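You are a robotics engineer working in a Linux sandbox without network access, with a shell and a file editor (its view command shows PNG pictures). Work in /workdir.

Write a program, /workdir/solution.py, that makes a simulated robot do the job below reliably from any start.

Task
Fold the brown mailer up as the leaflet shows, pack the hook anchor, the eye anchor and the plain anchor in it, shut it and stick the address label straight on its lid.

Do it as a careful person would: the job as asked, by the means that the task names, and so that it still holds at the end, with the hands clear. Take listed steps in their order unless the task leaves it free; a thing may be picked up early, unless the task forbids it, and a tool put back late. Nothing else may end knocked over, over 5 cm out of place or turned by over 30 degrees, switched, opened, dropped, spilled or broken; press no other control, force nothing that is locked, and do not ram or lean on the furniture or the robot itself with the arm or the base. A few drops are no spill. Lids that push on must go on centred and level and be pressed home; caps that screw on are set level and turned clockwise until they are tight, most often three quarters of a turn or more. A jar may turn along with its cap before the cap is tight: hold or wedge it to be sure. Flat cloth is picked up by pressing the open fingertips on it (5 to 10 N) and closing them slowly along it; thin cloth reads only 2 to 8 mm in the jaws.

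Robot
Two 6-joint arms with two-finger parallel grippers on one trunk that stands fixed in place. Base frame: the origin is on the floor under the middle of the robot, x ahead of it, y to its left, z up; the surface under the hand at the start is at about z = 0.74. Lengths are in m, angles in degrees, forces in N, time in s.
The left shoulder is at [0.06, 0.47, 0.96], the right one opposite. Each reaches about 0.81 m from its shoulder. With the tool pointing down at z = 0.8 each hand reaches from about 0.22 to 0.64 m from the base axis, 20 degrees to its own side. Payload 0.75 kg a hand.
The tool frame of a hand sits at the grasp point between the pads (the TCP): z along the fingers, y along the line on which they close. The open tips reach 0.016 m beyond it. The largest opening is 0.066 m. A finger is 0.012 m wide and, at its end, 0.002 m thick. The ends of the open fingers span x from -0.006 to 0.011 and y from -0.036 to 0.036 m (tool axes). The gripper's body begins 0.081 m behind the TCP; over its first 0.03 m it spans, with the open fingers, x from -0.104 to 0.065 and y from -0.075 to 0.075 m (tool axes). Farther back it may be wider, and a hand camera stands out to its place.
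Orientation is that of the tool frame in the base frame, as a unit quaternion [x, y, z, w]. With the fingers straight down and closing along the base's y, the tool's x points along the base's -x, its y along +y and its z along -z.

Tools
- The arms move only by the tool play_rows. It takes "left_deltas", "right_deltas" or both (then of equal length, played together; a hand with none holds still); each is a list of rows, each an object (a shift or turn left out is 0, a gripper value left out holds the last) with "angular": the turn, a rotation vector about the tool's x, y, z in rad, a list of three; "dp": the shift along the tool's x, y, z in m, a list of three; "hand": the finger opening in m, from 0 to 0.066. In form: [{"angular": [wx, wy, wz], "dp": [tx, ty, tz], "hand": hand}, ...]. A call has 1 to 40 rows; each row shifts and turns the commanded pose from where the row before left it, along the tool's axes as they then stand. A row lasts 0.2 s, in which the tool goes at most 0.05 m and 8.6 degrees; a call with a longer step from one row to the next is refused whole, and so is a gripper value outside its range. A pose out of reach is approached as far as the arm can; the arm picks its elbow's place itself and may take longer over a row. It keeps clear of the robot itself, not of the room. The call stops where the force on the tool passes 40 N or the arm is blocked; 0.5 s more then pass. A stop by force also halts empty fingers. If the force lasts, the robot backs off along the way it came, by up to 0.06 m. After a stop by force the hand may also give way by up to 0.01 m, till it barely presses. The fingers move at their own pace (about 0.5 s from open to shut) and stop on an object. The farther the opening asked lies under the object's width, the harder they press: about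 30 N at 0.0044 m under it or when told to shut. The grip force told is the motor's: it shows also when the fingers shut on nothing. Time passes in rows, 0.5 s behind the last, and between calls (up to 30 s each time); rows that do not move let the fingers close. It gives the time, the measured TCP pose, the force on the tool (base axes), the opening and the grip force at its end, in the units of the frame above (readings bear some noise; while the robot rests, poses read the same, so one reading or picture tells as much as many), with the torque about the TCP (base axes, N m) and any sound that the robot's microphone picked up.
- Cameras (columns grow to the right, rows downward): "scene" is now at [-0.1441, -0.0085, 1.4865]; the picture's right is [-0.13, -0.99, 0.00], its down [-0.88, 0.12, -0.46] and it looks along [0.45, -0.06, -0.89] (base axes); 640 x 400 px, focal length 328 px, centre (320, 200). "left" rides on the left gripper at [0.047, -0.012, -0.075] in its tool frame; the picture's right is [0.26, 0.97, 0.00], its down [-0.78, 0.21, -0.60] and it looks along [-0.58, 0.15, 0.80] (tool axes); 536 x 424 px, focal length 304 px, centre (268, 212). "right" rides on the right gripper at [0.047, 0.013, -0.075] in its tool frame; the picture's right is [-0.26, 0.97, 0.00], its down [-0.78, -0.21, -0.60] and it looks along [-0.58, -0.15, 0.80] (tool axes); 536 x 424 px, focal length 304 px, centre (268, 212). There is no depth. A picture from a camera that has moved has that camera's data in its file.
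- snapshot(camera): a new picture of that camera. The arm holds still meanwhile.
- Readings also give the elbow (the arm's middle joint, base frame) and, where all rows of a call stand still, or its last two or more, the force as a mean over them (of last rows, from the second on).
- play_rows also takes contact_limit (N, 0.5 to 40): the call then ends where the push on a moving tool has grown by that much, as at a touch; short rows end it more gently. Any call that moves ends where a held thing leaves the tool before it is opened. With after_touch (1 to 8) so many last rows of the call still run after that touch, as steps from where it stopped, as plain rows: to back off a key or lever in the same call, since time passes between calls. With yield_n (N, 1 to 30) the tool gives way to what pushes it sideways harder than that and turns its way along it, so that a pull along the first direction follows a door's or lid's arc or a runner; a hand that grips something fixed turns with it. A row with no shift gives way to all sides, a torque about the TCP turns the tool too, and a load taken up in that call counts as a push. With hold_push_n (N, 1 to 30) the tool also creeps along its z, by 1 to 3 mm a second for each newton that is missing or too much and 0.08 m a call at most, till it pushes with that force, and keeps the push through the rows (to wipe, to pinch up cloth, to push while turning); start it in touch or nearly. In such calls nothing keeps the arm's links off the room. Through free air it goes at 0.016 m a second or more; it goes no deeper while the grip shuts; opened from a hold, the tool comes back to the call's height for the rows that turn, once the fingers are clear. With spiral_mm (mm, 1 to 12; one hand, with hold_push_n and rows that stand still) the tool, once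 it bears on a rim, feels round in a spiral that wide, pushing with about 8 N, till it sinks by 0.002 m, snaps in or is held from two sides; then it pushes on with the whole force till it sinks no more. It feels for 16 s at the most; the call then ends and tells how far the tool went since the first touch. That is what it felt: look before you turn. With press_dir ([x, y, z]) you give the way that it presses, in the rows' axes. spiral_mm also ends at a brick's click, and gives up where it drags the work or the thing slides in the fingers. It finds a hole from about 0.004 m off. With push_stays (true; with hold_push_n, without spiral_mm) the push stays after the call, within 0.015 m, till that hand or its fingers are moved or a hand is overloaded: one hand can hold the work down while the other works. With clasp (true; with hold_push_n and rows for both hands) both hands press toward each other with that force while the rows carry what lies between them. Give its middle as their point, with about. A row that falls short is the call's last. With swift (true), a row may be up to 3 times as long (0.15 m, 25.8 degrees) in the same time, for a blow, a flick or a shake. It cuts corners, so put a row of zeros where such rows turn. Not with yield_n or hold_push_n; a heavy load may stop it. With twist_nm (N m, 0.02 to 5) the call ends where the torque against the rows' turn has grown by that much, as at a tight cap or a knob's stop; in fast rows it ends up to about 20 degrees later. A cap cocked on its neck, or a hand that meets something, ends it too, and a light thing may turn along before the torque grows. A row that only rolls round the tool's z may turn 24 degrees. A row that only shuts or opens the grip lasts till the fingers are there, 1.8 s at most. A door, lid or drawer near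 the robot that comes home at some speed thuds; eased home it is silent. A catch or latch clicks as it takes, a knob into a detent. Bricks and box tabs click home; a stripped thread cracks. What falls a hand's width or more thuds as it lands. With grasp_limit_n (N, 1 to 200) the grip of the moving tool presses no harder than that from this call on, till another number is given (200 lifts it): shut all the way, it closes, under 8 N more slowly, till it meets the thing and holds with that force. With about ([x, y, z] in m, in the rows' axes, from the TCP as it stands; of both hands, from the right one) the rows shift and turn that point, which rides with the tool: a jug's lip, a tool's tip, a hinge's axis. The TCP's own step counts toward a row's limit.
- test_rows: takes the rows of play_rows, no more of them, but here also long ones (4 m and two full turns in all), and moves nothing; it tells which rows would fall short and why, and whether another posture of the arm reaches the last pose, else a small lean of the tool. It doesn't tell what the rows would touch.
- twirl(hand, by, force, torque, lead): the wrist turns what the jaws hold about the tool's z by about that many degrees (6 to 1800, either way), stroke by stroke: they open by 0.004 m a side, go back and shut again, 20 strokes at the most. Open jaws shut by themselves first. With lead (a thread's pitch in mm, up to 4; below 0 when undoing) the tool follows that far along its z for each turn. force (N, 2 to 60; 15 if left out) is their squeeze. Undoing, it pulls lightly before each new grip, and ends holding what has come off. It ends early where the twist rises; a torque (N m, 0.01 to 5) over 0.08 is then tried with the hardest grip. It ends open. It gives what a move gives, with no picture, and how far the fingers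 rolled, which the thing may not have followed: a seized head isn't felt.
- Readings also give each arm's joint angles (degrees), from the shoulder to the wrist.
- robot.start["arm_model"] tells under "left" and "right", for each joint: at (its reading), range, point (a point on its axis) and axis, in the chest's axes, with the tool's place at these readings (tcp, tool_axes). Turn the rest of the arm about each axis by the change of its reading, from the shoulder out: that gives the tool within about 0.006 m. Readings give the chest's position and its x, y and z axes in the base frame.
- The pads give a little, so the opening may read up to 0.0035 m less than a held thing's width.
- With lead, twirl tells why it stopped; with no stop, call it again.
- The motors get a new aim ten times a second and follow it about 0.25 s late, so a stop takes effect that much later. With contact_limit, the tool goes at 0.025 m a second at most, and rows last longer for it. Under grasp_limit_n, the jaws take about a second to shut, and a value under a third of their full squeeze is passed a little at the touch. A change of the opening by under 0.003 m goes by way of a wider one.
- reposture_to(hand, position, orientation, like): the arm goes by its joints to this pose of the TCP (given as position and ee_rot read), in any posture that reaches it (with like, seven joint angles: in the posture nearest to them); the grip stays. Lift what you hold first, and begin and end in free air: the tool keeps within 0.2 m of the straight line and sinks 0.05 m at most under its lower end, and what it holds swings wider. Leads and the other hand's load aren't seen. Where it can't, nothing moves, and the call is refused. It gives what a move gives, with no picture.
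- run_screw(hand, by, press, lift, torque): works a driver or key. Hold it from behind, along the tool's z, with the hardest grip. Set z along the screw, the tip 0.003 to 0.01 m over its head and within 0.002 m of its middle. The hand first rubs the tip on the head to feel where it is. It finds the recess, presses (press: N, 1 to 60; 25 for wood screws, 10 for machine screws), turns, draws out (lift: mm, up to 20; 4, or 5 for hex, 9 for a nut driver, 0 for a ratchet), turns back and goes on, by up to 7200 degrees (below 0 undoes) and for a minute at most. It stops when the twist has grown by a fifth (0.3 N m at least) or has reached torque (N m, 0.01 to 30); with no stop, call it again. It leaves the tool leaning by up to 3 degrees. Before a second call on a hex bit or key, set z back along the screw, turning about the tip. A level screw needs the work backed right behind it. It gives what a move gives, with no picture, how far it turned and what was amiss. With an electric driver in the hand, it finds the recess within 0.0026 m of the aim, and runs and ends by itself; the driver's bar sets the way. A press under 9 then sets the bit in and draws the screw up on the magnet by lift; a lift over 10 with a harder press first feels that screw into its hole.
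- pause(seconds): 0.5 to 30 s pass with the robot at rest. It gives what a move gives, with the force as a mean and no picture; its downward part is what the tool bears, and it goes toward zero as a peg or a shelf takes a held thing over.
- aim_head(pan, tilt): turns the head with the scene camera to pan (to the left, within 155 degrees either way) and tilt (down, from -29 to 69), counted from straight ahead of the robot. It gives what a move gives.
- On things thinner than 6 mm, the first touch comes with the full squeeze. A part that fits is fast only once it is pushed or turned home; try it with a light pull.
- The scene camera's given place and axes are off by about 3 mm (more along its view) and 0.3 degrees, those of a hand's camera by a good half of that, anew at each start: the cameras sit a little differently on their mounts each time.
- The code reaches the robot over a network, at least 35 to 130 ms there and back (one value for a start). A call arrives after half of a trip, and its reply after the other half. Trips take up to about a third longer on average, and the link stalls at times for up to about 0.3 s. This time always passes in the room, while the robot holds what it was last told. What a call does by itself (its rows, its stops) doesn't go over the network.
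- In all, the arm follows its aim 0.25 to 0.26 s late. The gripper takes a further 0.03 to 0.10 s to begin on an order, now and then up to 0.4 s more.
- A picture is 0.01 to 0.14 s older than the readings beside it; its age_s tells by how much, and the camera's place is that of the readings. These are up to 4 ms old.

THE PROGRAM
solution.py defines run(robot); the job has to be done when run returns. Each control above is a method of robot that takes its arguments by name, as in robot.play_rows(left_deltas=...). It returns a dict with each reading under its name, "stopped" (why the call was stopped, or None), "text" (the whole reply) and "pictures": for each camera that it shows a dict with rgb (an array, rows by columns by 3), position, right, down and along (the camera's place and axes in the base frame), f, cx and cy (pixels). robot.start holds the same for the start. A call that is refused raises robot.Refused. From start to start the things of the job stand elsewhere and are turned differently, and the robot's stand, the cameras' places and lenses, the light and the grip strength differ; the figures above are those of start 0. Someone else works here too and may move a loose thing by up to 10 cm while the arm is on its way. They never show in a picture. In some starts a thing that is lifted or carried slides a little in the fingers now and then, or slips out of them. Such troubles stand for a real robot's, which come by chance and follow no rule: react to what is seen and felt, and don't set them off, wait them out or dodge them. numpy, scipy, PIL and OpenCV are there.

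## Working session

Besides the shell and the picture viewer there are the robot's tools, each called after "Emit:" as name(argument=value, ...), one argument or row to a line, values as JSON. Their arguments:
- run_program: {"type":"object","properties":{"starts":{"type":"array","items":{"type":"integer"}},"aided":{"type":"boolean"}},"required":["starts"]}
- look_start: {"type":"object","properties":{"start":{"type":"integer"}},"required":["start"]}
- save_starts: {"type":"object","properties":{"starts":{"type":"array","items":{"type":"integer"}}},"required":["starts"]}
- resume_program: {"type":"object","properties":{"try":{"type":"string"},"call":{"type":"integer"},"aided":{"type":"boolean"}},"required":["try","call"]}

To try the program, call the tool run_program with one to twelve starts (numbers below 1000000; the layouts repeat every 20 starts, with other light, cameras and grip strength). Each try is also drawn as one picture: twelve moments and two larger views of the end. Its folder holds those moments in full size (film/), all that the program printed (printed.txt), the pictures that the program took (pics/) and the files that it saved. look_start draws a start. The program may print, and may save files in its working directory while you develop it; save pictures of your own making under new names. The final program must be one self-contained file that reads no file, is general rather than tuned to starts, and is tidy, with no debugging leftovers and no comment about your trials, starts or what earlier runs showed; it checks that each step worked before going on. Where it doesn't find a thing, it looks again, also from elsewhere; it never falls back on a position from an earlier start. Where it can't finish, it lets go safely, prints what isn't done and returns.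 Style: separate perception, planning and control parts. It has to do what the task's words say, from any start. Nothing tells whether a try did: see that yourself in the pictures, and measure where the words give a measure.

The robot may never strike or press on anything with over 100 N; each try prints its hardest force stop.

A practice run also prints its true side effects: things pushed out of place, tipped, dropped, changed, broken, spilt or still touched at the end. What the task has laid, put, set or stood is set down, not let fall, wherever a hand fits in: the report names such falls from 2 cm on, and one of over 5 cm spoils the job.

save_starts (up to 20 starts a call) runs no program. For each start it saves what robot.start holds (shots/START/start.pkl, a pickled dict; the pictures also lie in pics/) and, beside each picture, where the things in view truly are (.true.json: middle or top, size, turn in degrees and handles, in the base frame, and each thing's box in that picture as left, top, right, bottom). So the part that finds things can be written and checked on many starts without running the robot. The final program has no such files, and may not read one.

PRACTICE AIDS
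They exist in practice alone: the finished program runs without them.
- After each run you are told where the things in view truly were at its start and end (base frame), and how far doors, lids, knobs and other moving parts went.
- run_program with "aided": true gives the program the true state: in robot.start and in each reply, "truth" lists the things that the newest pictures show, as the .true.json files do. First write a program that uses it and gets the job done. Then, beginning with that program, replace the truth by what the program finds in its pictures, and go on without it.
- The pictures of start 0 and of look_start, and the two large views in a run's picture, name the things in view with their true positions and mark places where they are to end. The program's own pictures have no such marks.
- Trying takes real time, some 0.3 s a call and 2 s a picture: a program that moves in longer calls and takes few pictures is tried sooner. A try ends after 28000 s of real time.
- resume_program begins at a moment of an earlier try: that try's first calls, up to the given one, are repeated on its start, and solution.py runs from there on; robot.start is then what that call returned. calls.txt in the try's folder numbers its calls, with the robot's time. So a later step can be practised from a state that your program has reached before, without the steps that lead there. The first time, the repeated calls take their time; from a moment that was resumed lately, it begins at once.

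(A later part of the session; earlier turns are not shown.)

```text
                                                                                                                                                                                                                                                                                                                                                                                                                                                                                                                                                                                                                                                                                                                                                                                                                                                                                                                                                                                                                                                                                                                                                                                                                                                                                                                                                                                                                                                                                                                                                                                                                                                                                                                                                                                                                                                                                                                                                                                                                                                                                                                                                                                                                                                                                        
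END 452 step 15/19 t=1225 ['pack the plain anchor x2', 'stick the label on x4 FAILED']

start 200: the program ran to its end; ended at 1108 s after 407 calls; force stops 0; side effects: none; picture: runs/069_start200/film.png
truly, at the start (base frame, m): brown mailer middle [0.329, 0.023, 0.741], turned -116.0 degrees; hook anchor middle [0.398, -0.319, 0.755], turned -89.0 degrees; brown mailer inside top [0.332, 0.021, 0.743], turned -116.0 degrees; eye anchor middle [0.463, -0.319, 0.755], turned -90.0 degrees; plain anchor middle [0.529, -0.3, 0.756], turned -90.0 degrees; address label middle [0.513, 0.257, 0.815], turned -82.0 degrees; orange sample tray middle [0.462, -0.315, 0.748], turned -90.0 degrees; brown mailer right lid wing middle [0.434, -0.149, 0.741], turned to 0.0 degrees (shut 90.0, open 0.0); brown mailer front wall middle [0.252, 0.06, 0.741], turned to 0.0 degrees (shut 90.0, open 0.0); brown mailer right back ear middle [0.352, -0.122, 0.741], turned to 0.0 degrees (shut 90.0, open 0.0); brown mailer left front ear middle [0.306, 0.167, 0.741], turned to -0.0 degrees (shut 90.0, open 0.0); blue shorts middle [0.582, -0.509, 0.772]; brown mailer left outer wall middle [0.385, 0.137, 0.741], turned to -0.0 degrees (shut 90.0, open 0.0); brown mailer back wall middle [0.406, -0.015, 0.741], turned to -0.0 degrees (shut 90.0, open 0.0); brown mailer tuck flap middle [0.553, -0.087, 0.741], turned to -0.0 degrees (shut 90.0, open 0.0); brown mailer right outer wall middle [0.273, -0.092, 0.741], turned to -0.0 degrees (shut 90.0, open 0.0)
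truly, at the end (base frame, m): brown mailer middle [0.39, -0.028, 0.741], turned -93.0 degrees; hook anchor middle [0.426, -0.026, 0.753], turned -88.0 degrees; brown mailer inside top [0.394, -0.028, 0.743], turned -93.0 degrees; eye anchor middle [0.368, -0.034, 0.754], turned -74.0 degrees; plain anchor middle [0.392, 0.003, 0.752], turned -96.0 degrees; address label middle [0.513, 0.257, 0.815], turned -82.0 degrees; orange sample tray middle [0.46, -0.316, 0.748], turned -89.0 degrees; teal t-shirt middle [0.577, 0.519, 0.777]; blue shorts middle [0.582, -0.509, 0.772]; label feeder middle [0.556, 0.263, 0.777], turned -82.0 degrees; brown mailer right wall top middle [0.385, -0.123, 0.799], turned to 92.5 degrees (shut 90.0, open 0.0); brown mailer right outer wall middle [0.385, -0.126, 0.771], turned to 89.5 degrees (shut 90.0, open 0.0); brown mailer right inner wall middle [0.385, -0.119, 0.771], turned to 86.8 degrees (shut 90.0, open 0.0); brown mailer right lid wing middle [0.386, -0.112, 0.776], turned to 98.2 degrees (shut 90.0, open 0.0); brown mailer right back ear middle [0.416, -0.125, 0.769], turned to 89.5 degrees (shut 90.0, open 0.0); brown mailer left wall top middle [0.395, 0.067, 0.8], turned to 82.9 degrees (shut 90.0, open 0.0)
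truly, parts that move: brown mailer right lid wing turns from 90 (shut) to 0 (open) degrees: 0 at the start, 0 to 172 on the way, 98.2 at the end; brown mailer front wall turns from 90 (shut) to 0 (open) degrees: 0 at the start, 0 to 147 on the way, 85.9 at the end; brown mailer right back ear turns from 90 (shut) to 0 (open) degrees: 0 at the start, -22.1 to 149.8 on the way, 89.5 at the end; brown mailer left front ear turns from 90 (shut) to 0 (open) degrees: -0 at the start, -28 to 144.8 on the way, 89.5 at the end; brown mailer left outer wall turns from 90 (shut) to 0 (open) degrees: -0 at the start, -2 to 90.4 on the way, 89.6 at the end; brown mailer back wall turns from 90 (shut) to 0 (open) degrees: -0 at the start, -0 to 87.4 on the way, 85.4 at the end; brown mailer tuck flap turns from 90 (shut) to 0 (open) degrees: -0 at the start, -0 to 116.5 on the way, 88.4 at the end; brown mailer right outer wall turns from 90 (shut) to 0 (open) degrees: -0 at the start, -0.2 to 90.4 on the way, 89.5 at the end
8/64 err(0.7,-1.3,-0.6,-0.5) at(390,-28,-3) Rt86/92 Ri94/87 rw90/98 1s
403 right ok 0.78/91 err(0.8,-0.8,-0.6,-0.5) at(390,-28,-3) F90/86 Lid89/91 Rt86/92 Ri94/87 rw90/98
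Trying to stick the label on: the left arm cannot reach its work.



                                                                                                                                                                                                                                                                                                                                                                                                                                                                                                                                                                                                                                                                                                                                                                                                                                                                                                                                                                                                                                                                                                                                                                                                                                                                                                                                                                                                                                                                                                                                                                                                                                                                                                                                                                                                                                                                                                                                                                                                                                                                                                                                                                                                                                                                                        
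END 407 step 15/19 t=1108 ['stick the label on x4 FAILED']

start 218: the program ran to its end; ended at 1147 s after 437 calls; force stops 0; side effects: none; picture: runs/069_start218/film.png
truly, at the start (base frame, m): brown mailer middle [0.323, -0.007, 0.741], turned -89.0 degrees; hook anchor middle [0.396, -0.319, 0.755], turned -90.0 degrees; brown mailer inside top [0.327, -0.006, 0.743], turned -89.0 degrees; eye anchor middle [0.461, -0.319, 0.755], turned -90.0 degrees; plain anchor middle [0.527, -0.3, 0.756], turned -90.0 degrees; address label middle [0.493, 0.302, 0.815], turned -59.0 degrees; brown mailer left outer wall middle [0.321, 0.121, 0.741], turned to -0.0 degrees (shut 90.0, open 0.0); brown mailer left back ear middle [0.406, 0.114, 0.741], turned to 0.0 degrees (shut 90.0, open 0.0); brown mailer left wall top middle [0.321, 0.153, 0.741], turned to 0.0 degrees (shut 90.0, open 0.0); brown mailer left inner wall middle [0.321, 0.185, 0.741], turned to 0.0 degrees (shut 90.0, open 0.0); brown mailer left front ear middle [0.237, 0.112, 0.741], turned to -0.0 degrees (shut 90.0, open 0.0); brown mailer back wall middle [0.408, -0.006, 0.741], turned to -0.0 degrees (shut 90.0, open 0.0); brown mailer front wall middle [0.237, -0.007, 0.741], turned to 0.0 degrees (shut 90.0, open 0.0); brown mailer left lid wing middle [0.492, 0.104, 0.741], turned to 0.0 degrees (shut 90.0, open 0.0); brown mailer lid middle [0.492, -0.005, 0.741], turned to -0.0 degrees (shut 90.0, open 0.0); brown mailer right inner wall middle [0.325, -0.198, 0.741], turned to 0.0 degrees (shut 90.0, open 0.0)
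truly, at the end (base frame, m): brown mailer middle [0.447, -0.028, 0.741], turned -73.0 degrees; brown mailer inside top [0.451, -0.027, 0.743], turned -73.0 degrees; eye anchor middle [0.434, -0.034, 0.754], turned -56.0 degrees; plain anchor middle [0.444, 0.001, 0.752], turned -70.0 degrees; address label middle [0.493, 0.302, 0.815], turned -59.0 degrees; orange sample tray middle [0.459, -0.317, 0.748], turned -90.0 degrees; label feeder middle [0.53, 0.324, 0.777], turned -59.0 degrees; teal t-shirt middle [0.577, 0.519, 0.777]; blue shorts middle [0.582, -0.509, 0.772]; brown mailer tuck flap middle [0.402, -0.042, 0.868], turned to 44.3 degrees (shut 90.0, open 0.0); brown mailer right inner wall middle [0.474, -0.115, 0.771], turned to 89.3 degrees (shut 90.0, open 0.0); brown mailer left wall top middle [0.419, 0.063, 0.8], turned to 80.1 degrees (shut 90.0, open 0.0); brown mailer left lid wing middle [0.427, 0.054, 0.819], turned to 98.1 degrees (shut 90.0, open 0.0); brown mailer left outer wall middle [0.418, 0.066, 0.771], turned to 89.6 degrees (shut 90.0, open 0.0); brown mailer left inner wall middle [0.42, 0.059, 0.772], turned to 99.1 degrees (shut 90.0, open 0.0)
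truly, parts that move: brown mailer left outer wall turns from 90 (shut) to 0 (open) degrees: -0 at the start, -3 to 90.4 on the way, 89.6 at the end; brown mailer left back ear turns from 90 (shut) to 0 (open) degrees: 0 at the start, -24.1 to 151.8 on the way, 89.5 at the end; brown mailer left wall top turns from 90 (shut) to 0 (open) degrees: 0 at the start, -0.1 to 80.1 on the way, 80.1 at the end; brown mailer left inner wall turns from 90 (shut) to 0 (open) degrees: 0 at the start, 0 to 110.1 on the way, 99.1 at the end; brown mailer left front ear turns from 90 (shut) to 0 (open) degrees: -0 at the start, -30.6 to 146.7 on the way, 89.5 at the end; brown mailer back wall turns from 90 (shut) to 0 (open) degrees: -0 at the start, -0 to 91.3 on the way, 84.7 at the end; brown mailer front wall turns from 90 (shut) to 0 (open) degrees: 0 at the start, 0 to 147.6 on the way, 86.2 at the end; brown mailer left lid wing turns from 90 (shut) to 0 (open) degrees: 0 at the start, 0 to 172 on the way, 98.1 at the end
ilt0
429   hover shut_lid:2399 r(-16,-200,151) e(4.2,-10.0,0.9) F(9,2,-1) w65.8 F=86~ B=85~ Lid=55 T=44
430 right ok 0.75/106 err(-1.4,-5.0,-0.3,-0.2) at(447,-28,17) Lid53/55 T47/44 Lt86/80 Li94/99
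Trying to shut the lid: the lid sprang back.



                                                                                                                                                                                                                                                                                                                                                                                                                                                                                                                                                                                                                                                                                                                                                                                                                                                                                                                                                                                                                                                                                                                                                                                                                                                                                                                                                                                                                                                                                                                                                                                                                                                                                                                                                                                                                                                                                                                                                                                                                                                                                                                                                                                                                                                                                        
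END 437 step 14/19 t=1147 ['shut the lid x4 FAILED']

start 203: the program ran to its end; ended at 1291 s after 477 calls; force stops 0; side effects: none; picture: runs/069_start203/film.png
truly, at the start (base frame, m): brown mailer middle [0.285, -0.124, 0.741], turned -71.0 degrees; hook anchor middle [0.452, -0.336, 0.755], turned -99.0 degrees; brown mailer inside top [0.289, -0.122, 0.743], turned -71.0 degrees; eye anchor middle [0.517, -0.345, 0.755], turned -99.0 degrees; plain anchor middle [0.585, -0.337, 0.756], turned -99.0 degrees; address label middle [0.383, 0.292, 0.815], turned -90.0 degrees; brown mailer left back ear middle [0.325, 0.017, 0.741], turned to 0.0 degrees (shut 90.0, open 0.0); brown mailer left lid wing middle [0.41, 0.035, 0.741], turned to 0.0 degrees (shut 90.0, open 0.0); orange sample tray middle [0.517, -0.342, 0.748], turned -99.0 degrees; brown mailer left outer wall middle [0.243, -0.003, 0.741], turned to -0.0 degrees (shut 90.0, open 0.0); brown mailer back wall middle [0.366, -0.095, 0.741], turned to -0.0 degrees (shut 90.0, open 0.0); brown mailer left wall top middle [0.232, 0.027, 0.741], turned to 0.0 degrees (shut 90.0, open 0.0); brown mailer lid middle [0.445, -0.068, 0.741], turned to -0.0 degrees (shut 90.0, open 0.0); brown mailer left inner wall middle [0.222, 0.057, 0.741], turned to 0.0 degrees (shut 90.0, open 0.0); brown mailer right inner wall middle [0.348, -0.305, 0.741], turned to 0.0 degrees (shut 90.0, open 0.0); blue shorts middle [0.532, -0.559, 0.772]
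truly, at the end (base frame, m): address label middle [0.425, -0.046, 0.799], turned -80.0 degrees; label feeder middle [0.426, 0.292, 0.777], turned -90.0 degrees; teal t-shirt middle [0.527, 0.469, 0.777]; orange sample tray middle [0.515, -0.345, 0.748], turned -99.0 degrees; blue shorts middle [0.532, -0.559, 0.772]; brown mailer right wall top middle [0.437, -0.121, 0.8], turned to 90.1 degrees (shut 90.0, open 0.0); brown mailer left wall top middle [0.403, 0.066, 0.8], turned to 83.9 degrees (shut 90.0, open 0.0)
truly, parts that move: brown mailer left back ear turns from 90 (shut) to 0 (open) degrees: 0 at the start, -19 to 153.1 on the way, 89.4 at the end; brown mailer left lid wing turns from 90 (shut) to 0 (open) degrees: 0 at the start, 0 to 172 on the way, 98.6 at the end; brown mailer left outer wall turns from 90 (shut) to 0 (open) degrees: -0 at the start, -0.7 to 90.4 on the way, 89.5 at the end; brown mailer back wall turns from 90 (shut) to 0 (open) degrees: -0 at the start, -0.1 to 91.3 on the way, 85.2 at the end; brown mailer left wall top turns from 90 (shut) to 0 (open) degrees: 0 at the start, -0.1 to 84.1 on the way, 83.9 at the end; brown mailer lid turns from 90 (shut) to 0 (open) degrees: -0 at the start, -1.1 to 98.1 on the way, 97.2 at the end; brown mailer left inner wall turns from 90 (shut) to 0 (open) degrees: 0 at the start, 0 to 109.7 on the way, 95.3 at the end; brown mailer right inner wall turns from 90 (shut) to 0 (open) degrees: 0 at the start, 0 to 109.7 on the way, 89.1 at the end
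.] err(-3.0,-0.7,0.6,0.7)
   on lid (array([ -3., -22.,   0.]), np.float64(0.0)) true [  2. -19.  59.] 0.0 {'name': 'address label', 'centre': [0.425, -0.046, 0.799], 'size': [0.055, 0.08, 0.0], 'yaw': -80.0, 'tilt': 2, 'foot_top_z': [0.797, 0.801]}



                                                                                                                                                                                                                                                                                                                                                                                                                                                                                                                                                                                                                                                                                                                                                                                                                                                                                                                                                                                                                                                                                                                                                                                                                                                                                                                                                                                                                                                                                                                                                                                                                                                                                                                                                                                                                                                                                                                                                                                                                                                                                                                                                                                                                                   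                                                     
END 477 step 19/19 t=1291 ['shut the lid x3']

start 401: the program ran to its end; ended at 1231 s after 456 calls; force stops 0; side effects: none; picture: runs/069_start401/film.png
truly, at the start (base frame, m): brown mailer middle [0.25, -0.057, 0.741], turned -83.0 degrees; hook anchor middle [0.346, -0.369, 0.755], turned -90.0 degrees; brown mailer inside top [0.254, -0.057, 0.743], turned -83.0 degrees; eye anchor middle [0.411, -0.369, 0.755], turned -90.0 degrees; plain anchor middle [0.477, -0.35, 0.756], turned -90.0 degrees; address label middle [0.419, 0.263, 0.815], turned -95.0 degrees; brown mailer back wall middle [0.335, -0.047, 0.741], turned to -0.0 degrees (shut 90.0, open 0.0); brown mailer left back ear middle [0.319, 0.072, 0.741], turned to 0.0 degrees (shut 90.0, open 0.0); brown mailer left outer wall middle [0.235, 0.069, 0.741], turned to -0.0 degrees (shut 90.0, open 0.0); brown mailer left wall top middle [0.231, 0.101, 0.741], turned to 0.0 degrees (shut 90.0, open 0.0); brown mailer lid middle [0.418, -0.037, 0.741], turned to -0.0 degrees (shut 90.0, open 0.0); brown mailer left lid wing middle [0.406, 0.07, 0.741], turned to 0.0 degrees (shut 90.0, open 0.0); orange sample tray middle [0.41, -0.365, 0.748], turned -90.0 degrees; brown mailer left inner wall middle [0.227, 0.133, 0.741], turned to 0.0 degrees (shut 90.0, open 0.0); brown mailer right back ear middle [0.348, -0.166, 0.741], turned to 0.0 degrees (shut 90.0, open 0.0); brown mailer right outer wall middle [0.265, -0.184, 0.741], turned to -0.0 degrees (shut 90.0, open 0.0)
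truly, at the end (base frame, m): address label middle [0.392, 0.259, 0.778], turned -95.0 degrees; orange sample tray middle [0.41, -0.365, 0.748], turned -90.0 degrees; teal t-shirt middle [0.527, 0.469, 0.777]; label feeder middle [0.463, 0.259, 0.777], turned -95.0 degrees; blue shorts middle [0.532, -0.559, 0.772]; brown mailer right wall top middle [0.403, -0.12, 0.8], turned to 79.8 degrees (shut 90.0, open 0.0); brown mailer right inner wall middle [0.403, -0.116, 0.772], turned to 99.4 degrees (shut 90.0, open 0.0); brown mailer left wall top middle [0.406, 0.071, 0.8], turned to 83.1 degrees (shut 90.0, open 0.0); brown mailer left inner wall middle [0.406, 0.067, 0.772], turned to 96.1 degrees (shut 90.0, open 0.0)
truly, parts that move: brown mailer back wall turns from 90 (shut) to 0 (open) degrees: -0 at the start, -0.1 to 91.3 on the way, 91.3 at the end; brown mailer left back ear turns from 90 (shut) to 0 (open) degrees: 0 at the start, -22.8 to 153.9 on the way, 89.5 at the end; brown mailer left outer wall turns from 90 (shut) to 0 (open) degrees: -0 at the start, -2.5 to 90.4 on the way, 89.6 at the end; brown mailer left wall top turns from 90 (shut) to 0 (open) degrees: 0 at the start, -0.2 to 83.2 on the way, 83.1 at the end; brown mailer lid turns from 90 (shut) to 0 (open) degrees: -0 at the start, -1.3 to 91.1 on the way, 91.1 at the end; brown mailer left lid wing turns from 90 (shut) to 0 (open) degrees: 0 at the start, 0 to 172 on the way, 94.2 at the end; brown mailer left inner wall turns from 90 (shut) to 0 (open) degrees: 0 at the start, 0 to 110 on the way, 96.1 at the end; brown mailer right back ear turns from 90 (shut) to 0 (open) degrees: 0 at the start, -23 to 152.5 on the way, 89.5 at the end
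k 0.74/54 Rt86/80 Ri94/99 4s
443 find_feeder 0.00 None 
445 right ok 0.76/87 err(-10.1,-2.5,-0.3,0.5) at(405,-24,-1) Lid90/91 Rt86/80 Ri94/99 rw90/94
448 find_label 0.00 None 
Trying to stick the label on: the label is not where it was.



                                                                                                                                                                                                                                                                                                                                                                                                                                                                                                                                                                                                                                                                                                                                                                                                                                                                                                                                                                                                                                                                                                                                                                                                                                                                                                                                                                                                                                                                                                                                                                                                                                                                                                                                                                                                                                                                                                                                                                                                                                                                                                                                                                                                                                                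                                        
END 456 step 15/19 t=1231 ['stick the label on x4 FAILED']

start 405: the program ran to its end; ended at 1293 s after 449 calls; force stops 0; side effects: none; picture: runs/069_start405/film.png
truly, at the start (base frame, m): brown mailer middle [0.3, -0.077, 0.741], turned -81.0 degrees; hook anchor middle [0.305, -0.387, 0.755], turned -176.0 degrees; brown mailer inside top [0.304, -0.076, 0.743], turned -81.0 degrees; eye anchor middle [0.309, -0.452, 0.755], turned -176.0 degrees; plain anchor middle [0.333, -0.517, 0.756], turned -176.0 degrees; address label middle [0.382, 0.304, 0.815], turned -102.0 degrees; brown mailer left outer wall middle [0.279, 0.049, 0.741], turned to -0.0 degrees (shut 90.0, open 0.0); brown mailer front wall middle [0.216, -0.09, 0.741], turned to 0.0 degrees (shut 90.0, open 0.0); brown mailer left front ear middle [0.198, 0.028, 0.741], turned to -0.0 degrees (shut 90.0, open 0.0); brown mailer back wall middle [0.384, -0.063, 0.741], turned to -0.0 degrees (shut 90.0, open 0.0); brown mailer left wall top middle [0.274, 0.081, 0.741], turned to 0.0 degrees (shut 90.0, open 0.0); brown mailer left back ear middle [0.364, 0.055, 0.741], turned to 0.0 degrees (shut 90.0, open 0.0); brown mailer left inner wall middle [0.269, 0.113, 0.741], turned to 0.0 degrees (shut 90.0, open 0.0); brown mailer right outer wall middle [0.32, -0.203, 0.741], turned to -0.0 degrees (shut 90.0, open 0.0); brown mailer lid middle [0.467, -0.05, 0.741], turned to -0.0 degrees (shut 90.0, open 0.0); brown mailer right front ear middle [0.236, -0.208, 0.741], turned to -0.0 degrees (shut 90.0, open 0.0)
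truly, at the end (base frame, m): address label middle [0.381, -0.04, 0.799], turned -93.0 degrees; orange sample tray middle [0.312, -0.454, 0.748], turned -176.0 degrees; label feeder middle [0.424, 0.295, 0.777], turned -102.0 degrees; teal t-shirt middle [0.527, 0.469, 0.777]; blue shorts middle [0.532, -0.559, 0.772]; brown mailer right wall top middle [0.382, -0.116, 0.8], turned to 88.8 degrees (shut 90.0, open 0.0); brown mailer right inner wall middle [0.382, -0.112, 0.771], turned to 90.5 degrees (shut 90.0, open 0.0); brown mailer left wall top middle [0.39, 0.074, 0.8], turned to 84.8 degrees (shut 90.0, open 0.0); brown mailer left inner wall middle [0.39, 0.07, 0.772], turned to 94.5 degrees (shut 90.0, open 0.0)
truly, parts that move: brown mailer left outer wall turns from 90 (shut) to 0 (open) degrees: -0 at the start, -0.5 to 90.4 on the way, 89.5 at the end; brown mailer front wall turns from 90 (shut) to 0 (open) degrees: 0 at the start, 0 to 144.3 on the way, 84.6 at the end; brown mailer left front ear turns from 90 (shut) to 0 (open) degrees: -0 at the start, -22.1 to 150.3 on the way, 89.5 at the end; brown mailer back wall turns from 90 (shut) to 0 (open) degrees: -0 at the start, -0 to 91.3 on the way, 91.3 at the end; brown mailer left wall top turns from 90 (shut) to 0 (open) degrees: 0 at the start, -0.2 to 84.9 on the way, 84.8 at the end; brown mailer left back ear turns from 90 (shut) to 0 (open) degrees: 0 at the start, -17.8 to 152.4 on the way, 89.5 at the end; brown mailer left inner wall turns from 90 (shut) to 0 (open) degrees: 0 at the start, 0 to 110.1 on the way, 94.5 at the end; brown mailer right outer wall turns from 90 (shut) to 0 (open) degrees: -0 at the start, -0.2 to 90.4 on the way, 89.5 at the end
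-2.0,-3.4,3.0,0.3)
   on lid (array([ -4., -22.,   0.]), np.float64(0.0)) true [-12. -19.  59.] -2.0 {'name': 'address label', 'centre': [0.381, -0.04, 0.799], 'size': [0.055, 0.08, 0.0], 'yaw': -93.0, 'tilt': 2, 'foot_top_z': [0.797, 0.801]}



                                                                                                                                                                                                                                                                                                                                                                                                                                                                                                                                                                                                                                                                                                                                                                                                                                                                                                                                                                                                                                                                                                                                                                                                                                                                                                                                                                                                                                                                                                                                                                                                                                                                                                                                                                                                                                                                                                                                                                                                                                                                                                                                                                                                                                          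                                              
END 449 step 19/19 t=1293 ['pack the eye anchor x2']

start 406: the program ran to its end; ended at 1144 s after 423 calls; force stops 0; side effects: none; picture: runs/069_start406/film.png
truly, at the start (base frame, m): brown mailer middle [0.348, 0.049, 0.741], turned -81.0 degrees; hook anchor middle [0.396, -0.319, 0.755], turned -90.0 degrees; brown mailer inside top [0.352, 0.05, 0.743], turned -81.0 degrees; eye anchor middle [0.461, -0.319, 0.755], turned -90.0 degrees; plain anchor middle [0.527, -0.3, 0.756], turned -90.0 degrees; address label middle [0.434, 0.255, 0.815], turned -65.0 degrees; orange sample tray middle [0.46, -0.315, 0.748], turned -90.0 degrees; brown mailer right inner wall middle [0.377, -0.14, 0.741], turned to 0.0 degrees (shut 90.0, open 0.0); brown mailer back wall middle [0.433, 0.062, 0.741], turned to -0.0 degrees (shut 90.0, open 0.0); brown mailer front wall middle [0.264, 0.036, 0.741], turned to 0.0 degrees (shut 90.0, open 0.0); brown mailer right wall top middle [0.373, -0.109, 0.741], turned to 0.0 degrees (shut 90.0, open 0.0); brown mailer left outer wall middle [0.329, 0.175, 0.741], turned to -0.0 degrees (shut 90.0, open 0.0); brown mailer left back ear middle [0.413, 0.18, 0.741], turned to 0.0 degrees (shut 90.0, open 0.0); brown mailer left front ear middle [0.247, 0.155, 0.741], turned to -0.0 degrees (shut 90.0, open 0.0); brown mailer right outer wall middle [0.368, -0.077, 0.741], turned to -0.0 degrees (shut 90.0, open 0.0); brown mailer left wall top middle [0.324, 0.207, 0.741], turned to 0.0 degrees (shut 90.0, open 0.0)
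truly, at the end (base frame, m): brown mailer middle [0.394, -0.026, 0.741], turned -91.0 degrees; hook anchor middle [0.431, -0.032, 0.753], turned -87.0 degrees; brown mailer inside top [0.398, -0.026, 0.743], turned -91.0 degrees; eye anchor middle [0.379, -0.035, 0.754], turned -75.0 degrees; plain anchor middle [0.401, 0.001, 0.752], turned -89.0 degrees; address label middle [0.434, 0.255, 0.815], turned -65.0 degrees; orange sample tray middle [0.455, -0.316, 0.748], turned -90.0 degrees; label feeder middle [0.473, 0.273, 0.777], turned -65.0 degrees; blue shorts middle [0.582, -0.509, 0.772]; teal t-shirt middle [0.577, 0.519, 0.777]; brown mailer right wall top middle [0.393, -0.121, 0.8], turned to 80.3 degrees (shut 90.0, open 0.0); brown mailer right inner wall middle [0.393, -0.117, 0.772], turned to 98.9 degrees (shut 90.0, open 0.0); brown mailer right lid wing middle [0.393, -0.11, 0.776], turned to 98.4 degrees (shut 90.0, open 0.0); brown mailer right back ear middle [0.424, -0.121, 0.769], turned to 89.5 degrees (shut 90.0, open 0.0); brown mailer left wall top middle [0.396, 0.069, 0.8], turned to 83.1 degrees (shut 90.0, open 0.0); brown mailer left front ear middle [0.362, 0.07, 0.771], turned to 89.5 degrees (shut 90.0, open 0.0)
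truly, parts that move: brown mailer right inner wall turns from 90 (shut) to 0 (open) degrees: 0 at the start, 0 to 109.7 on the way, 98.9 at the end; brown mailer back wall turns from 90 (shut) to 0 (open) degrees: -0 at the start, -0 to 88.9 on the way, 85.8 at the end; brown mailer front wall turns from 90 (shut) to 0 (open) degrees: 0 at the start, 0 to 147.2 on the way, 86 at the end; brown mailer right wall top turns from 90 (shut) to 0 (open) degrees: 0 at the start, 0 to 80.9 on the way, 80.3 at the end; brown mailer left outer wall turns from 90 (shut) to 0 (open) degrees: -0 at the start, -3.2 to 90.4 on the way, 89.6 at the end; brown mailer left back ear turns from 90 (shut) to 0 (open) degrees: 0 at the start, -24 to 155.6 on the way, 89.5 at the end; brown mailer left front ear turns from 90 (shut) to 0 (open) degrees: -0 at the start, -29 to 143.8 on the way, 89.5 at the end; brown mailer right outer wall turns from 90 (shut) to 0 (open) degrees: -0 at the start, -0.2 to 90.4 on the way, 89.6 at the end
rch ok 0.75/55 err(-7.5,-0.0,0.0,0.2) at(394,-26,-1) Rt86/80 Ri94/99 rw90/98 5s
419 right ok 0.77/87 err(-7.4,0.4,0.0,0.2) at(394,-26,-1) Lid90/91 Rt86/80 Ri94/99 rw90/98
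Trying to stick the label on: the left arm cannot reach its work.



                                                                                                                                                                                                                                                                                                                                                                                                                                                                                                                                                                                                                                                                                                                                                                                                                                                                                                                                                                                                                                                                                                                                                                                                                                                                                                                                                                                                                                                                                                                                                                                                                                                                                                                                                                                                                                                                                                                                                                                                                                                                                                                                                                                                                                                                                        
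END 423 step 15/19 t=1144 ['stick the label on x4 FAILED']

start 410: the program ran to its end; ended at 180 s after 62 calls; force stops 1, the hardest at 40 N; side effects: none; picture: runs/069_start410/film.png
truly, at the start (base frame, m): brown mailer middle [0.461, -0.001, 0.741], turned 125.0 degrees; hook anchor middle [0.344, -0.371, 0.755], turned -88.0 degrees; brown mailer inside top [0.458, -0.004, 0.743], turned 125.0 degrees; eye anchor middle [0.409, -0.369, 0.755], turned -88.0 degrees; plain anchor middle [0.475, -0.348, 0.756], turned -88.0 degrees; address label middle [0.428, 0.286, 0.815], turned -109.0 degrees; brown mailer right back ear middle [0.323, 0.049, 0.741], turned to 0.0 degrees (shut 90.0, open 0.0); brown mailer right outer wall middle [0.388, 0.103, 0.741], turned to -0.0 degrees (shut 90.0, open 0.0); brown mailer right wall top middle [0.37, 0.13, 0.741], turned to 0.0 degrees (shut 90.0, open 0.0); orange sample tray middle [0.409, -0.365, 0.748], turned -88.0 degrees; brown mailer right inner wall middle [0.352, 0.156, 0.741], turned to 0.0 degrees (shut 90.0, open 0.0); brown mailer right lid wing middle [0.259, -0.01, 0.741], turned to 0.0 degrees (shut 90.0, open 0.0); brown mailer back wall middle [0.391, -0.05, 0.741], turned to -0.0 degrees (shut 90.0, open 0.0); brown mailer right front ear middle [0.462, 0.145, 0.741], turned to -0.0 degrees (shut 90.0, open 0.0); brown mailer lid middle [0.322, -0.098, 0.741], turned to -0.0 degrees (shut 90.0, open 0.0); brown mailer front wall middle [0.531, 0.047, 0.741], turned to 0.0 degrees (shut 90.0, open 0.0)
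truly, at the end (base frame, m): brown mailer middle [0.277, 0.048, 0.742], turned 152.0 degrees; hook anchor middle [0.344, -0.371, 0.755], turned -88.0 degrees; brown mailer inside top [0.275, 0.045, 0.743], turned 152.0 degrees; eye anchor middle [0.409, -0.369, 0.755], turned -88.0 degrees; plain anchor middle [0.475, -0.348, 0.756], turned -88.0 degrees; address label middle [0.428, 0.286, 0.815], turned -109.0 degrees; orange sample tray middle [0.409, -0.365, 0.748], turned -88.0 degrees; teal t-shirt middle [0.527, 0.469, 0.777]; label feeder middle [0.468, 0.271, 0.777], turned -109.0 degrees; blue shorts middle [0.532, -0.559, 0.772]; brown mailer left lid wing middle [0.294, -0.153, 0.742], turned to 0.1 degrees (shut 90.0, open 0.0); brown mailer right front ear middle [0.21, 0.178, 0.742], turned to 0.3 degrees (shut 90.0, open 0.0); brown mailer tuck flap middle [0.161, -0.173, 0.742], turned to 0.1 degrees (shut 90.0, open 0.0); brown mailer front wall middle [0.317, 0.124, 0.742], turned to 0.0 degrees (shut 90.0, open 0.0); brown mailer left back ear middle [0.344, -0.082, 0.742], turned to 0.2 degrees (shut 90.0, open 0.0); brown mailer lid middle [0.199, -0.102, 0.742], turned to -0.0 degrees (shut 90.0, open 0.0)
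truly, parts that move: brown mailer right back ear turns from 90 (shut) to 0 (open) degrees: 0 at the start, 0 to 0 on the way, 0 at the end; brown mailer right outer wall turns from 90 (shut) to 0 (open) degrees: -0 at the start, -0 to -0 on the way, 0 at the end; brown mailer right wall top turns from 90 (shut) to 0 (open) degrees: 0 at the start, 0 to 0 on the way, -0 at the end; brown mailer right inner wall turns from 90 (shut) to 0 (open) degrees: 0 at the start, 0 to 0 on the way, -0 at the end; brown mailer right lid wing turns from 90 (shut) to 0 (open) degrees: 0 at the start, 0 to 0 on the way, 0 at the end; brown mailer back wall turns from 90 (shut) to 0 (open) degrees: -0 at the start, -0 to -0 on the way, -0 at the end; brown mailer right front ear turns from 90 (shut) to 0 (open) degrees: -0 at the start, -0.1 to 0.3 on the way, 0.3 at the end; brown mailer lid turns from 90 (shut) to 0 (open) degrees: -0 at the start, -0 to -0 on the way, -0 at the end
) at(277,48,-118) 5s
59 search NO 0.28/114 err(31.9,73.7,0.2,-13.8) at(277,48,-118) 6s
61 search NO 0.27/144 err(31.9,73.7,0.2,-13.8) at(277,48,-118) 6s
Trying to raise the front wall: the mailer, the tray or the label is not to be seen.



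                                                                                                                                                                                                                                                                                                                                                                                                                                                                                                                                                                                                                                                                                                                                                                                                                                                                                                                                                                                                                                                                                                                                                                                                                                                                                                                                                                                                                                                                                                                                                                                                                                                                                                                                                                                                                                                                                                                                                                                                                                                                                                                                                                                                                                                                                        
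END 62 step 1/19 t=180 ['raise the front wall x1 FAILED']

start 411: the program ran to its end; ended at 1178 s after 451 calls; force stops 0; side effects: none; picture: runs/069_start411/film.png
truly, at the start (base frame, m): brown mailer middle [0.325, 0.035, 0.741], turned -82.0 degrees; hook anchor middle [0.396, -0.319, 0.755], turned -90.0 degrees; brown mailer inside top [0.329, 0.036, 0.743], turned -82.0 degrees; eye anchor middle [0.461, -0.319, 0.755], turned -90.0 degrees; plain anchor middle [0.527, -0.3, 0.756], turned -90.0 degrees; address label middle [0.494, 0.303, 0.815], turned -85.0 degrees; brown mailer back wall middle [0.41, 0.048, 0.741], turned to -0.0 degrees (shut 90.0, open 0.0); brown mailer left outer wall middle [0.307, 0.162, 0.741], turned to -0.0 degrees (shut 90.0, open 0.0); brown mailer left back ear middle [0.392, 0.166, 0.741], turned to 0.0 degrees (shut 90.0, open 0.0); brown mailer right inner wall middle [0.352, -0.154, 0.741], turned to 0.0 degrees (shut 90.0, open 0.0); brown mailer left wall top middle [0.303, 0.194, 0.741], turned to 0.0 degrees (shut 90.0, open 0.0); brown mailer front wall middle [0.241, 0.023, 0.741], turned to 0.0 degrees (shut 90.0, open 0.0); brown mailer right wall top middle [0.348, -0.123, 0.741], turned to 0.0 degrees (shut 90.0, open 0.0); brown mailer left front ear middle [0.225, 0.142, 0.741], turned to -0.0 degrees (shut 90.0, open 0.0); brown mailer left inner wall middle [0.298, 0.225, 0.741], turned to 0.0 degrees (shut 90.0, open 0.0); brown mailer lid middle [0.493, 0.059, 0.741], turned to -0.0 degrees (shut 90.0, open 0.0)
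truly, at the end (base frame, m): brown mailer middle [0.426, -0.023, 0.741], turned -82.0 degrees; eye anchor middle [0.418, -0.035, 0.754], turned -59.0 degrees; address label middle [0.494, 0.303, 0.815], turned -85.0 degrees; orange sample tray middle [0.46, -0.316, 0.748], turned -90.0 degrees; label feeder middle [0.537, 0.307, 0.777], turned -85.0 degrees; teal t-shirt middle [0.577, 0.519, 0.777]; blue shorts middle [0.582, -0.509, 0.772]; brown mailer tuck flap middle [0.367, -0.032, 0.858], turned to 38.8 degrees (shut 90.0, open 0.0); brown mailer left wall top middle [0.412, 0.071, 0.8], turned to 81.6 degrees (shut 90.0, open 0.0); brown mailer left lid wing middle [0.412, 0.06, 0.813], turned to 97.8 degrees (shut 90.0, open 0.0); brown mailer left outer wall middle [0.412, 0.074, 0.771], turned to 89.6 degrees (shut 90.0, open 0.0); brown mailer left front ear middle [0.381, 0.066, 0.77], turned to 89.5 degrees (shut 90.0, open 0.0); brown mailer left inner wall middle [0.413, 0.067, 0.772], turned to 97.6 degrees (shut 90.0, open 0.0)
truly, parts that move: brown mailer back wall turns from 90 (shut) to 0 (open) degrees: -0 at the start, -0.1 to 91.3 on the way, 89.9 at the end; brown mailer left outer wall turns from 90 (shut) to 0 (open) degrees: -0 at the start, -3 to 90.4 on the way, 89.6 at the end; brown mailer left back ear turns from 90 (shut) to 0 (open) degrees: 0 at the start, -23.3 to 151.7 on the way, 89.5 at the end; brown mailer right inner wall turns from 90 (shut) to 0 (open) degrees: 0 at the start, 0 to 109.5 on the way, 87 at the end; brown mailer left wall top turns from 90 (shut) to 0 (open) degrees: 0 at the start, -0.2 to 81.6 on the way, 81.6 at the end; brown mailer front wall turns from 90 (shut) to 0 (open) degrees: 0 at the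 start, 0 to 147.9 on the way, 88.6 at the end; brown mailer right wall top turns from 90 (shut) to 0 (open) degrees: 0 at the start, 0 to 94.4 on the way, 92.3 at the end; brown mailer left front ear turns from 90 (shut) to 0 (open) degrees: -0 at the start, -32.4 to 147.5 on the way, 89.5 at the end
over shut_lid:2399 r(-16,-197,150) e(3.6,-6.7,0.1) F(9,3,-2) w66.1 F=89 B=90~ Lid=56 T=39
444 right ok 0.74/98 err(-4.7,-0.0,-0.1,0.1) at(426,-23,8) Lid54/56 T42/39 Lt86/82 Rt86/92 Ri94/87 lw102/98
Trying to shut the lid: the lid sprang back.



                                                                                                                                                                                                                                                                                                                                                                                                                                                                                                                                                                                                                                                                                                                                                                                                                                                                                                                                                                                                                                                                                                                                                                                                                                                                                                                                                                                                                                                                                                                                                                                                                                                                                                                                                                                                                                                                                                                           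                                                                                                                                                                                                                                                                                                                                                             
END 451 step 14/19 t=1178 ['shut the lid x4 FAILED']

start 412: the program ran to its end; ended at 1155 s after 415 calls; force stops 0; side effects: none; picture: runs/069_start412/film.png
truly, at the start (base frame, m): brown mailer middle [0.31, 0.018, 0.741], turned -84.0 degrees; hook anchor middle [0.396, -0.319, 0.755], turned -90.0 degrees; brown mailer inside top [0.314, 0.019, 0.743], turned -84.0 degrees; eye anchor middle [0.461, -0.319, 0.755], turned -90.0 degrees; plain anchor middle [0.527, -0.3, 0.756], turned -90.0 degrees; address label middle [0.512, 0.29, 0.815], turned -96.0 degrees; orange sample tray middle [0.46, -0.315, 0.748], turned -90.0 degrees; brown mailer left back ear middle [0.38, 0.147, 0.741], turned to 0.0 degrees (shut 90.0, open 0.0); brown mailer left outer wall middle [0.296, 0.145, 0.741], turned to -0.0 degrees (shut 90.0, open 0.0); brown mailer back wall middle [0.395, 0.028, 0.741], turned to -0.0 degrees (shut 90.0, open 0.0); brown mailer left wall top middle [0.292, 0.177, 0.741], turned to 0.0 degrees (shut 90.0, open 0.0); brown mailer left inner wall middle [0.289, 0.209, 0.741], turned to 0.0 degrees (shut 90.0, open 0.0); brown mailer left front ear middle [0.213, 0.128, 0.741], turned to -0.0 degrees (shut 90.0, open 0.0); brown mailer left lid wing middle [0.467, 0.145, 0.741], turned to 0.0 degrees (shut 90.0, open 0.0); brown mailer front wall middle [0.225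, 0.009, 0.741], turned to 0.0 degrees (shut 90.0, open 0.0); brown mailer lid middle [0.478, 0.037, 0.741], turned to -0.0 degrees (shut 90.0, open 0.0)
truly, at the end (base frame, m): address label middle [0.385, -0.041, 0.799], turned -93.0 degrees; orange sample tray middle [0.454, -0.316, 0.748], turned -90.0 degrees; teal t-shirt middle [0.577, 0.519, 0.777]; label feeder middle [0.555, 0.286, 0.777], turned -96.0 degrees; blue shorts middle [0.582, -0.509, 0.772]; brown mailer right wall top middle [0.388, -0.117, 0.8], turned to 89.3 degrees (shut 90.0, open 0.0); brown mailer right inner wall middle [0.388, -0.114, 0.771], turned to 90.0 degrees (shut 90.0, open 0.0); brown mailer left wall top middle [0.393, 0.073, 0.8], turned to 80.0 degrees (shut 90.0, open 0.0); brown mailer left inner wall middle [0.393, 0.069, 0.772], turned to 99.2 degrees (shut 90.0, open 0.0)
truly, parts that move: brown mailer left back ear turns from 90 (shut) to 0 (open) degrees: 0 at the start, -17.4 to 153.1 on the way, 89.5 at the end; brown mailer left outer wall turns from 90 (shut) to 0 (open) degrees: -0 at the start, -0.2 to 90.4 on the way, 89.6 at the end; brown mailer back wall turns from 90 (shut) to 0 (open) degrees: -0 at the start, -0.1 to 91.3 on the way, 91.3 at the end; brown mailer left wall top turns from 90 (shut) to 0 (open) degrees: 0 at the start, -0.2 to 80 on the way, 80 at the end; brown mailer left inner wall turns from 90 (shut) to 0 (open) degrees: 0 at the start, 0 to 110 on the way, 99.2 at the end; brown mailer left front ear turns from 90 (shut) to 0 (open) degrees: -0 at the start, -27.9 to 150.4 on the way, 89.5 at the end; brown mailer left lid wing turns from 90 (shut) to 0 (open) degrees: 0 at the start, 0 to 172 on the way, 98.3 at the end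; brown mailer front wall turns from 90 (shut) to 0 (open) degrees: 0 at the start, 0 to 146.8 on the way, 85.9 at the end
 [383. -44. 801.] err(-2.2,-2.7,1.8,1.2)
   on lid (array([ -2., -20.,   0.]), np.float64(-0.7)) true [ -8. -18.  59.] -2.0 {'name': 'address label', 'centre': [0.385, -0.041, 0.799], 'size': [0.055, 0.08, 0.0], 'yaw': -93.0, 'tilt': 2, 'foot_top_z': [0.797, 0.801]}



                                                                                                                                                                                                                                                                                                                                                                                                                                                                                                                                                                                                                                                                                                                                                                                                                                                                                                                                                                                                                                                                                                                                                                                                                                                                                                                                                                                                                                                                                                                                                                                                                                                                                                                                                                                                                                                                                                                                                                                                                                                                                       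                                                                                                                                                                                                 
END 415 step 19/19 t=1155 []

start 415: the program ran to its end; ended at 1258 s after 474 calls; force stops 0; side effects: none; picture: runs/069_start415/film.png
truly, at the start (base frame, m): brown mailer middle [0.32, -0.047, 0.741], turned -75.0 degrees; hook anchor middle [0.382, -0.371, 0.755], turned -89.0 degrees; brown mailer inside top [0.323, -0.046, 0.743], turned -75.0 degrees; eye anchor middle [0.447, -0.37, 0.755], turned -89.0 degrees; plain anchor middle [0.513, -0.351, 0.756], turned -89.0 degrees; address label middle [0.394, 0.27, 0.815], turned -88.0 degrees; orange sample tray middle [0.447, -0.367, 0.748], turned -89.0 degrees; blue shorts middle [0.582, -0.559, 0.772]; brown mailer left outer wall middle [0.287, 0.076, 0.741], turned to -0.0 degrees (shut 90.0, open 0.0); brown mailer left front ear middle [0.207, 0.047, 0.741], turned to -0.0 degrees (shut 90.0, open 0.0); brown mailer left wall top middle [0.278, 0.107, 0.741], turned to 0.0 degrees (shut 90.0, open 0.0); brown mailer right inner wall middle [0.369, -0.233, 0.741], turned to 0.0 degrees (shut 90.0, open 0.0); brown mailer front wall middle [0.237, -0.069, 0.741], turned to 0.0 degrees (shut 90.0, open 0.0); brown mailer left back ear middle [0.37, 0.09, 0.741], turned to 0.0 degrees (shut 90.0, open 0.0); brown mailer left inner wall middle [0.27, 0.138, 0.741], turned to 0.0 degrees (shut 90.0, open 0.0); brown mailer back wall middle [0.402, -0.025, 0.741], turned to -0.0 degrees (shut 90.0, open 0.0)
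truly, at the end (base frame, m): brown mailer middle [0.47, -0.024, 0.741], turned -76.0 degrees; eye anchor middle [0.449, -0.037, 0.754], turned -68.0 degrees; plain anchor middle [0.461, 0.0, 0.752], turned -71.0 degrees; address label middle [0.394, 0.27, 0.815], turned -88.0 degrees; label feeder middle [0.437, 0.272, 0.777], turned -88.0 degrees; orange sample tray middle [0.447, -0.367, 0.748], turned -89.0 degrees; teal t-shirt middle [0.577, 0.469, 0.777]; blue shorts middle [0.582, -0.559, 0.772]; brown mailer tuck flap middle [0.413, -0.038, 0.858], turned to 49.2 degrees (shut 90.0, open 0.0); brown mailer left wall top middle [0.447, 0.069, 0.8], turned to 81.0 degrees (shut 90.0, open 0.0); brown mailer left lid wing middle [0.448, 0.057, 0.815], turned to 98.0 degrees (shut 90.0, open 0.0); brown mailer left outer wall middle [0.446, 0.072, 0.771], turned to 89.6 degrees (shut 90.0, open 0.0); brown mailer left front ear middle [0.415, 0.061, 0.771], turned to 89.5 degrees (shut 90.0, open 0.0); brown mailer left inner wall middle [0.448, 0.065, 0.772], turned to 98.2 degrees (shut 90.0, open 0.0)
truly, parts that move: brown mailer left outer wall turns from 90 (shut) to 0 (open) degrees: -0 at the start, -1.2 to 90.4 on the way, 89.6 at the end; brown mailer left front ear turns from 90 (shut) to 0 (open) degrees: -0 at the start, -27.9 to 148.1 on the way, 89.5 at the end; brown mailer left wall top turns from 90 (shut) to 0 (open) degrees: 0 at the start, -0.1 to 81 on the way, 81 at the end; brown mailer right inner wall turns from 90 (shut) to 0 (open) degrees: 0 at the start, 0 to 109.7 on the way, 95 at the end; brown mailer front wall turns from 90 (shut) to 0 (open) degrees: 0 at the start, 0 to 146.6 on the way, 86.2 at the end; brown mailer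 left back ear turns from 90 (shut) to 0 (open) degrees: 0 at the start, -20.9 to 151.2 on the way, 89.5 at the end; brown mailer left inner wall turns from 90 (shut) to 0 (open) degrees: 0 at the start, 0 to 109.7 on the way, 98.2 at the end; brown mailer back wall turns from 90 (shut) to 0 (open) degrees: -0 at the start, -0 to 91.3 on the way, 91.3 at the end
tilt0
466   hover shut_lid:2399 r(-20,-195,150) e(-0.1,-5.4,-0.1) F(10,3,-2) w65.9 F=86 B=91~ Lid=53 T=49
467 right ok 0.77/80 err(-4.5,1.0,-0.1,-0.5) at(470,-24,14) Lid52/53 T51/49 Lt86/81 Li94/98
Trying to shut the lid: the lid sprang back.



                                                                                                                                                                                                                                                                                                                                                                                                                                                                                                                                                                                                                                                                                                                                                                                                                                                                                                                                                                                                                                                                                                                                                                                                                                                                                                                                                                                                                                                                                                                                                                                                                                                                                                                                                                                                                                                             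                                                                                                                                                                                                                                                                                                                                                                                                                           
END 474 step 14/19 t=1258 ['shut the lid x4 FAILED']
```

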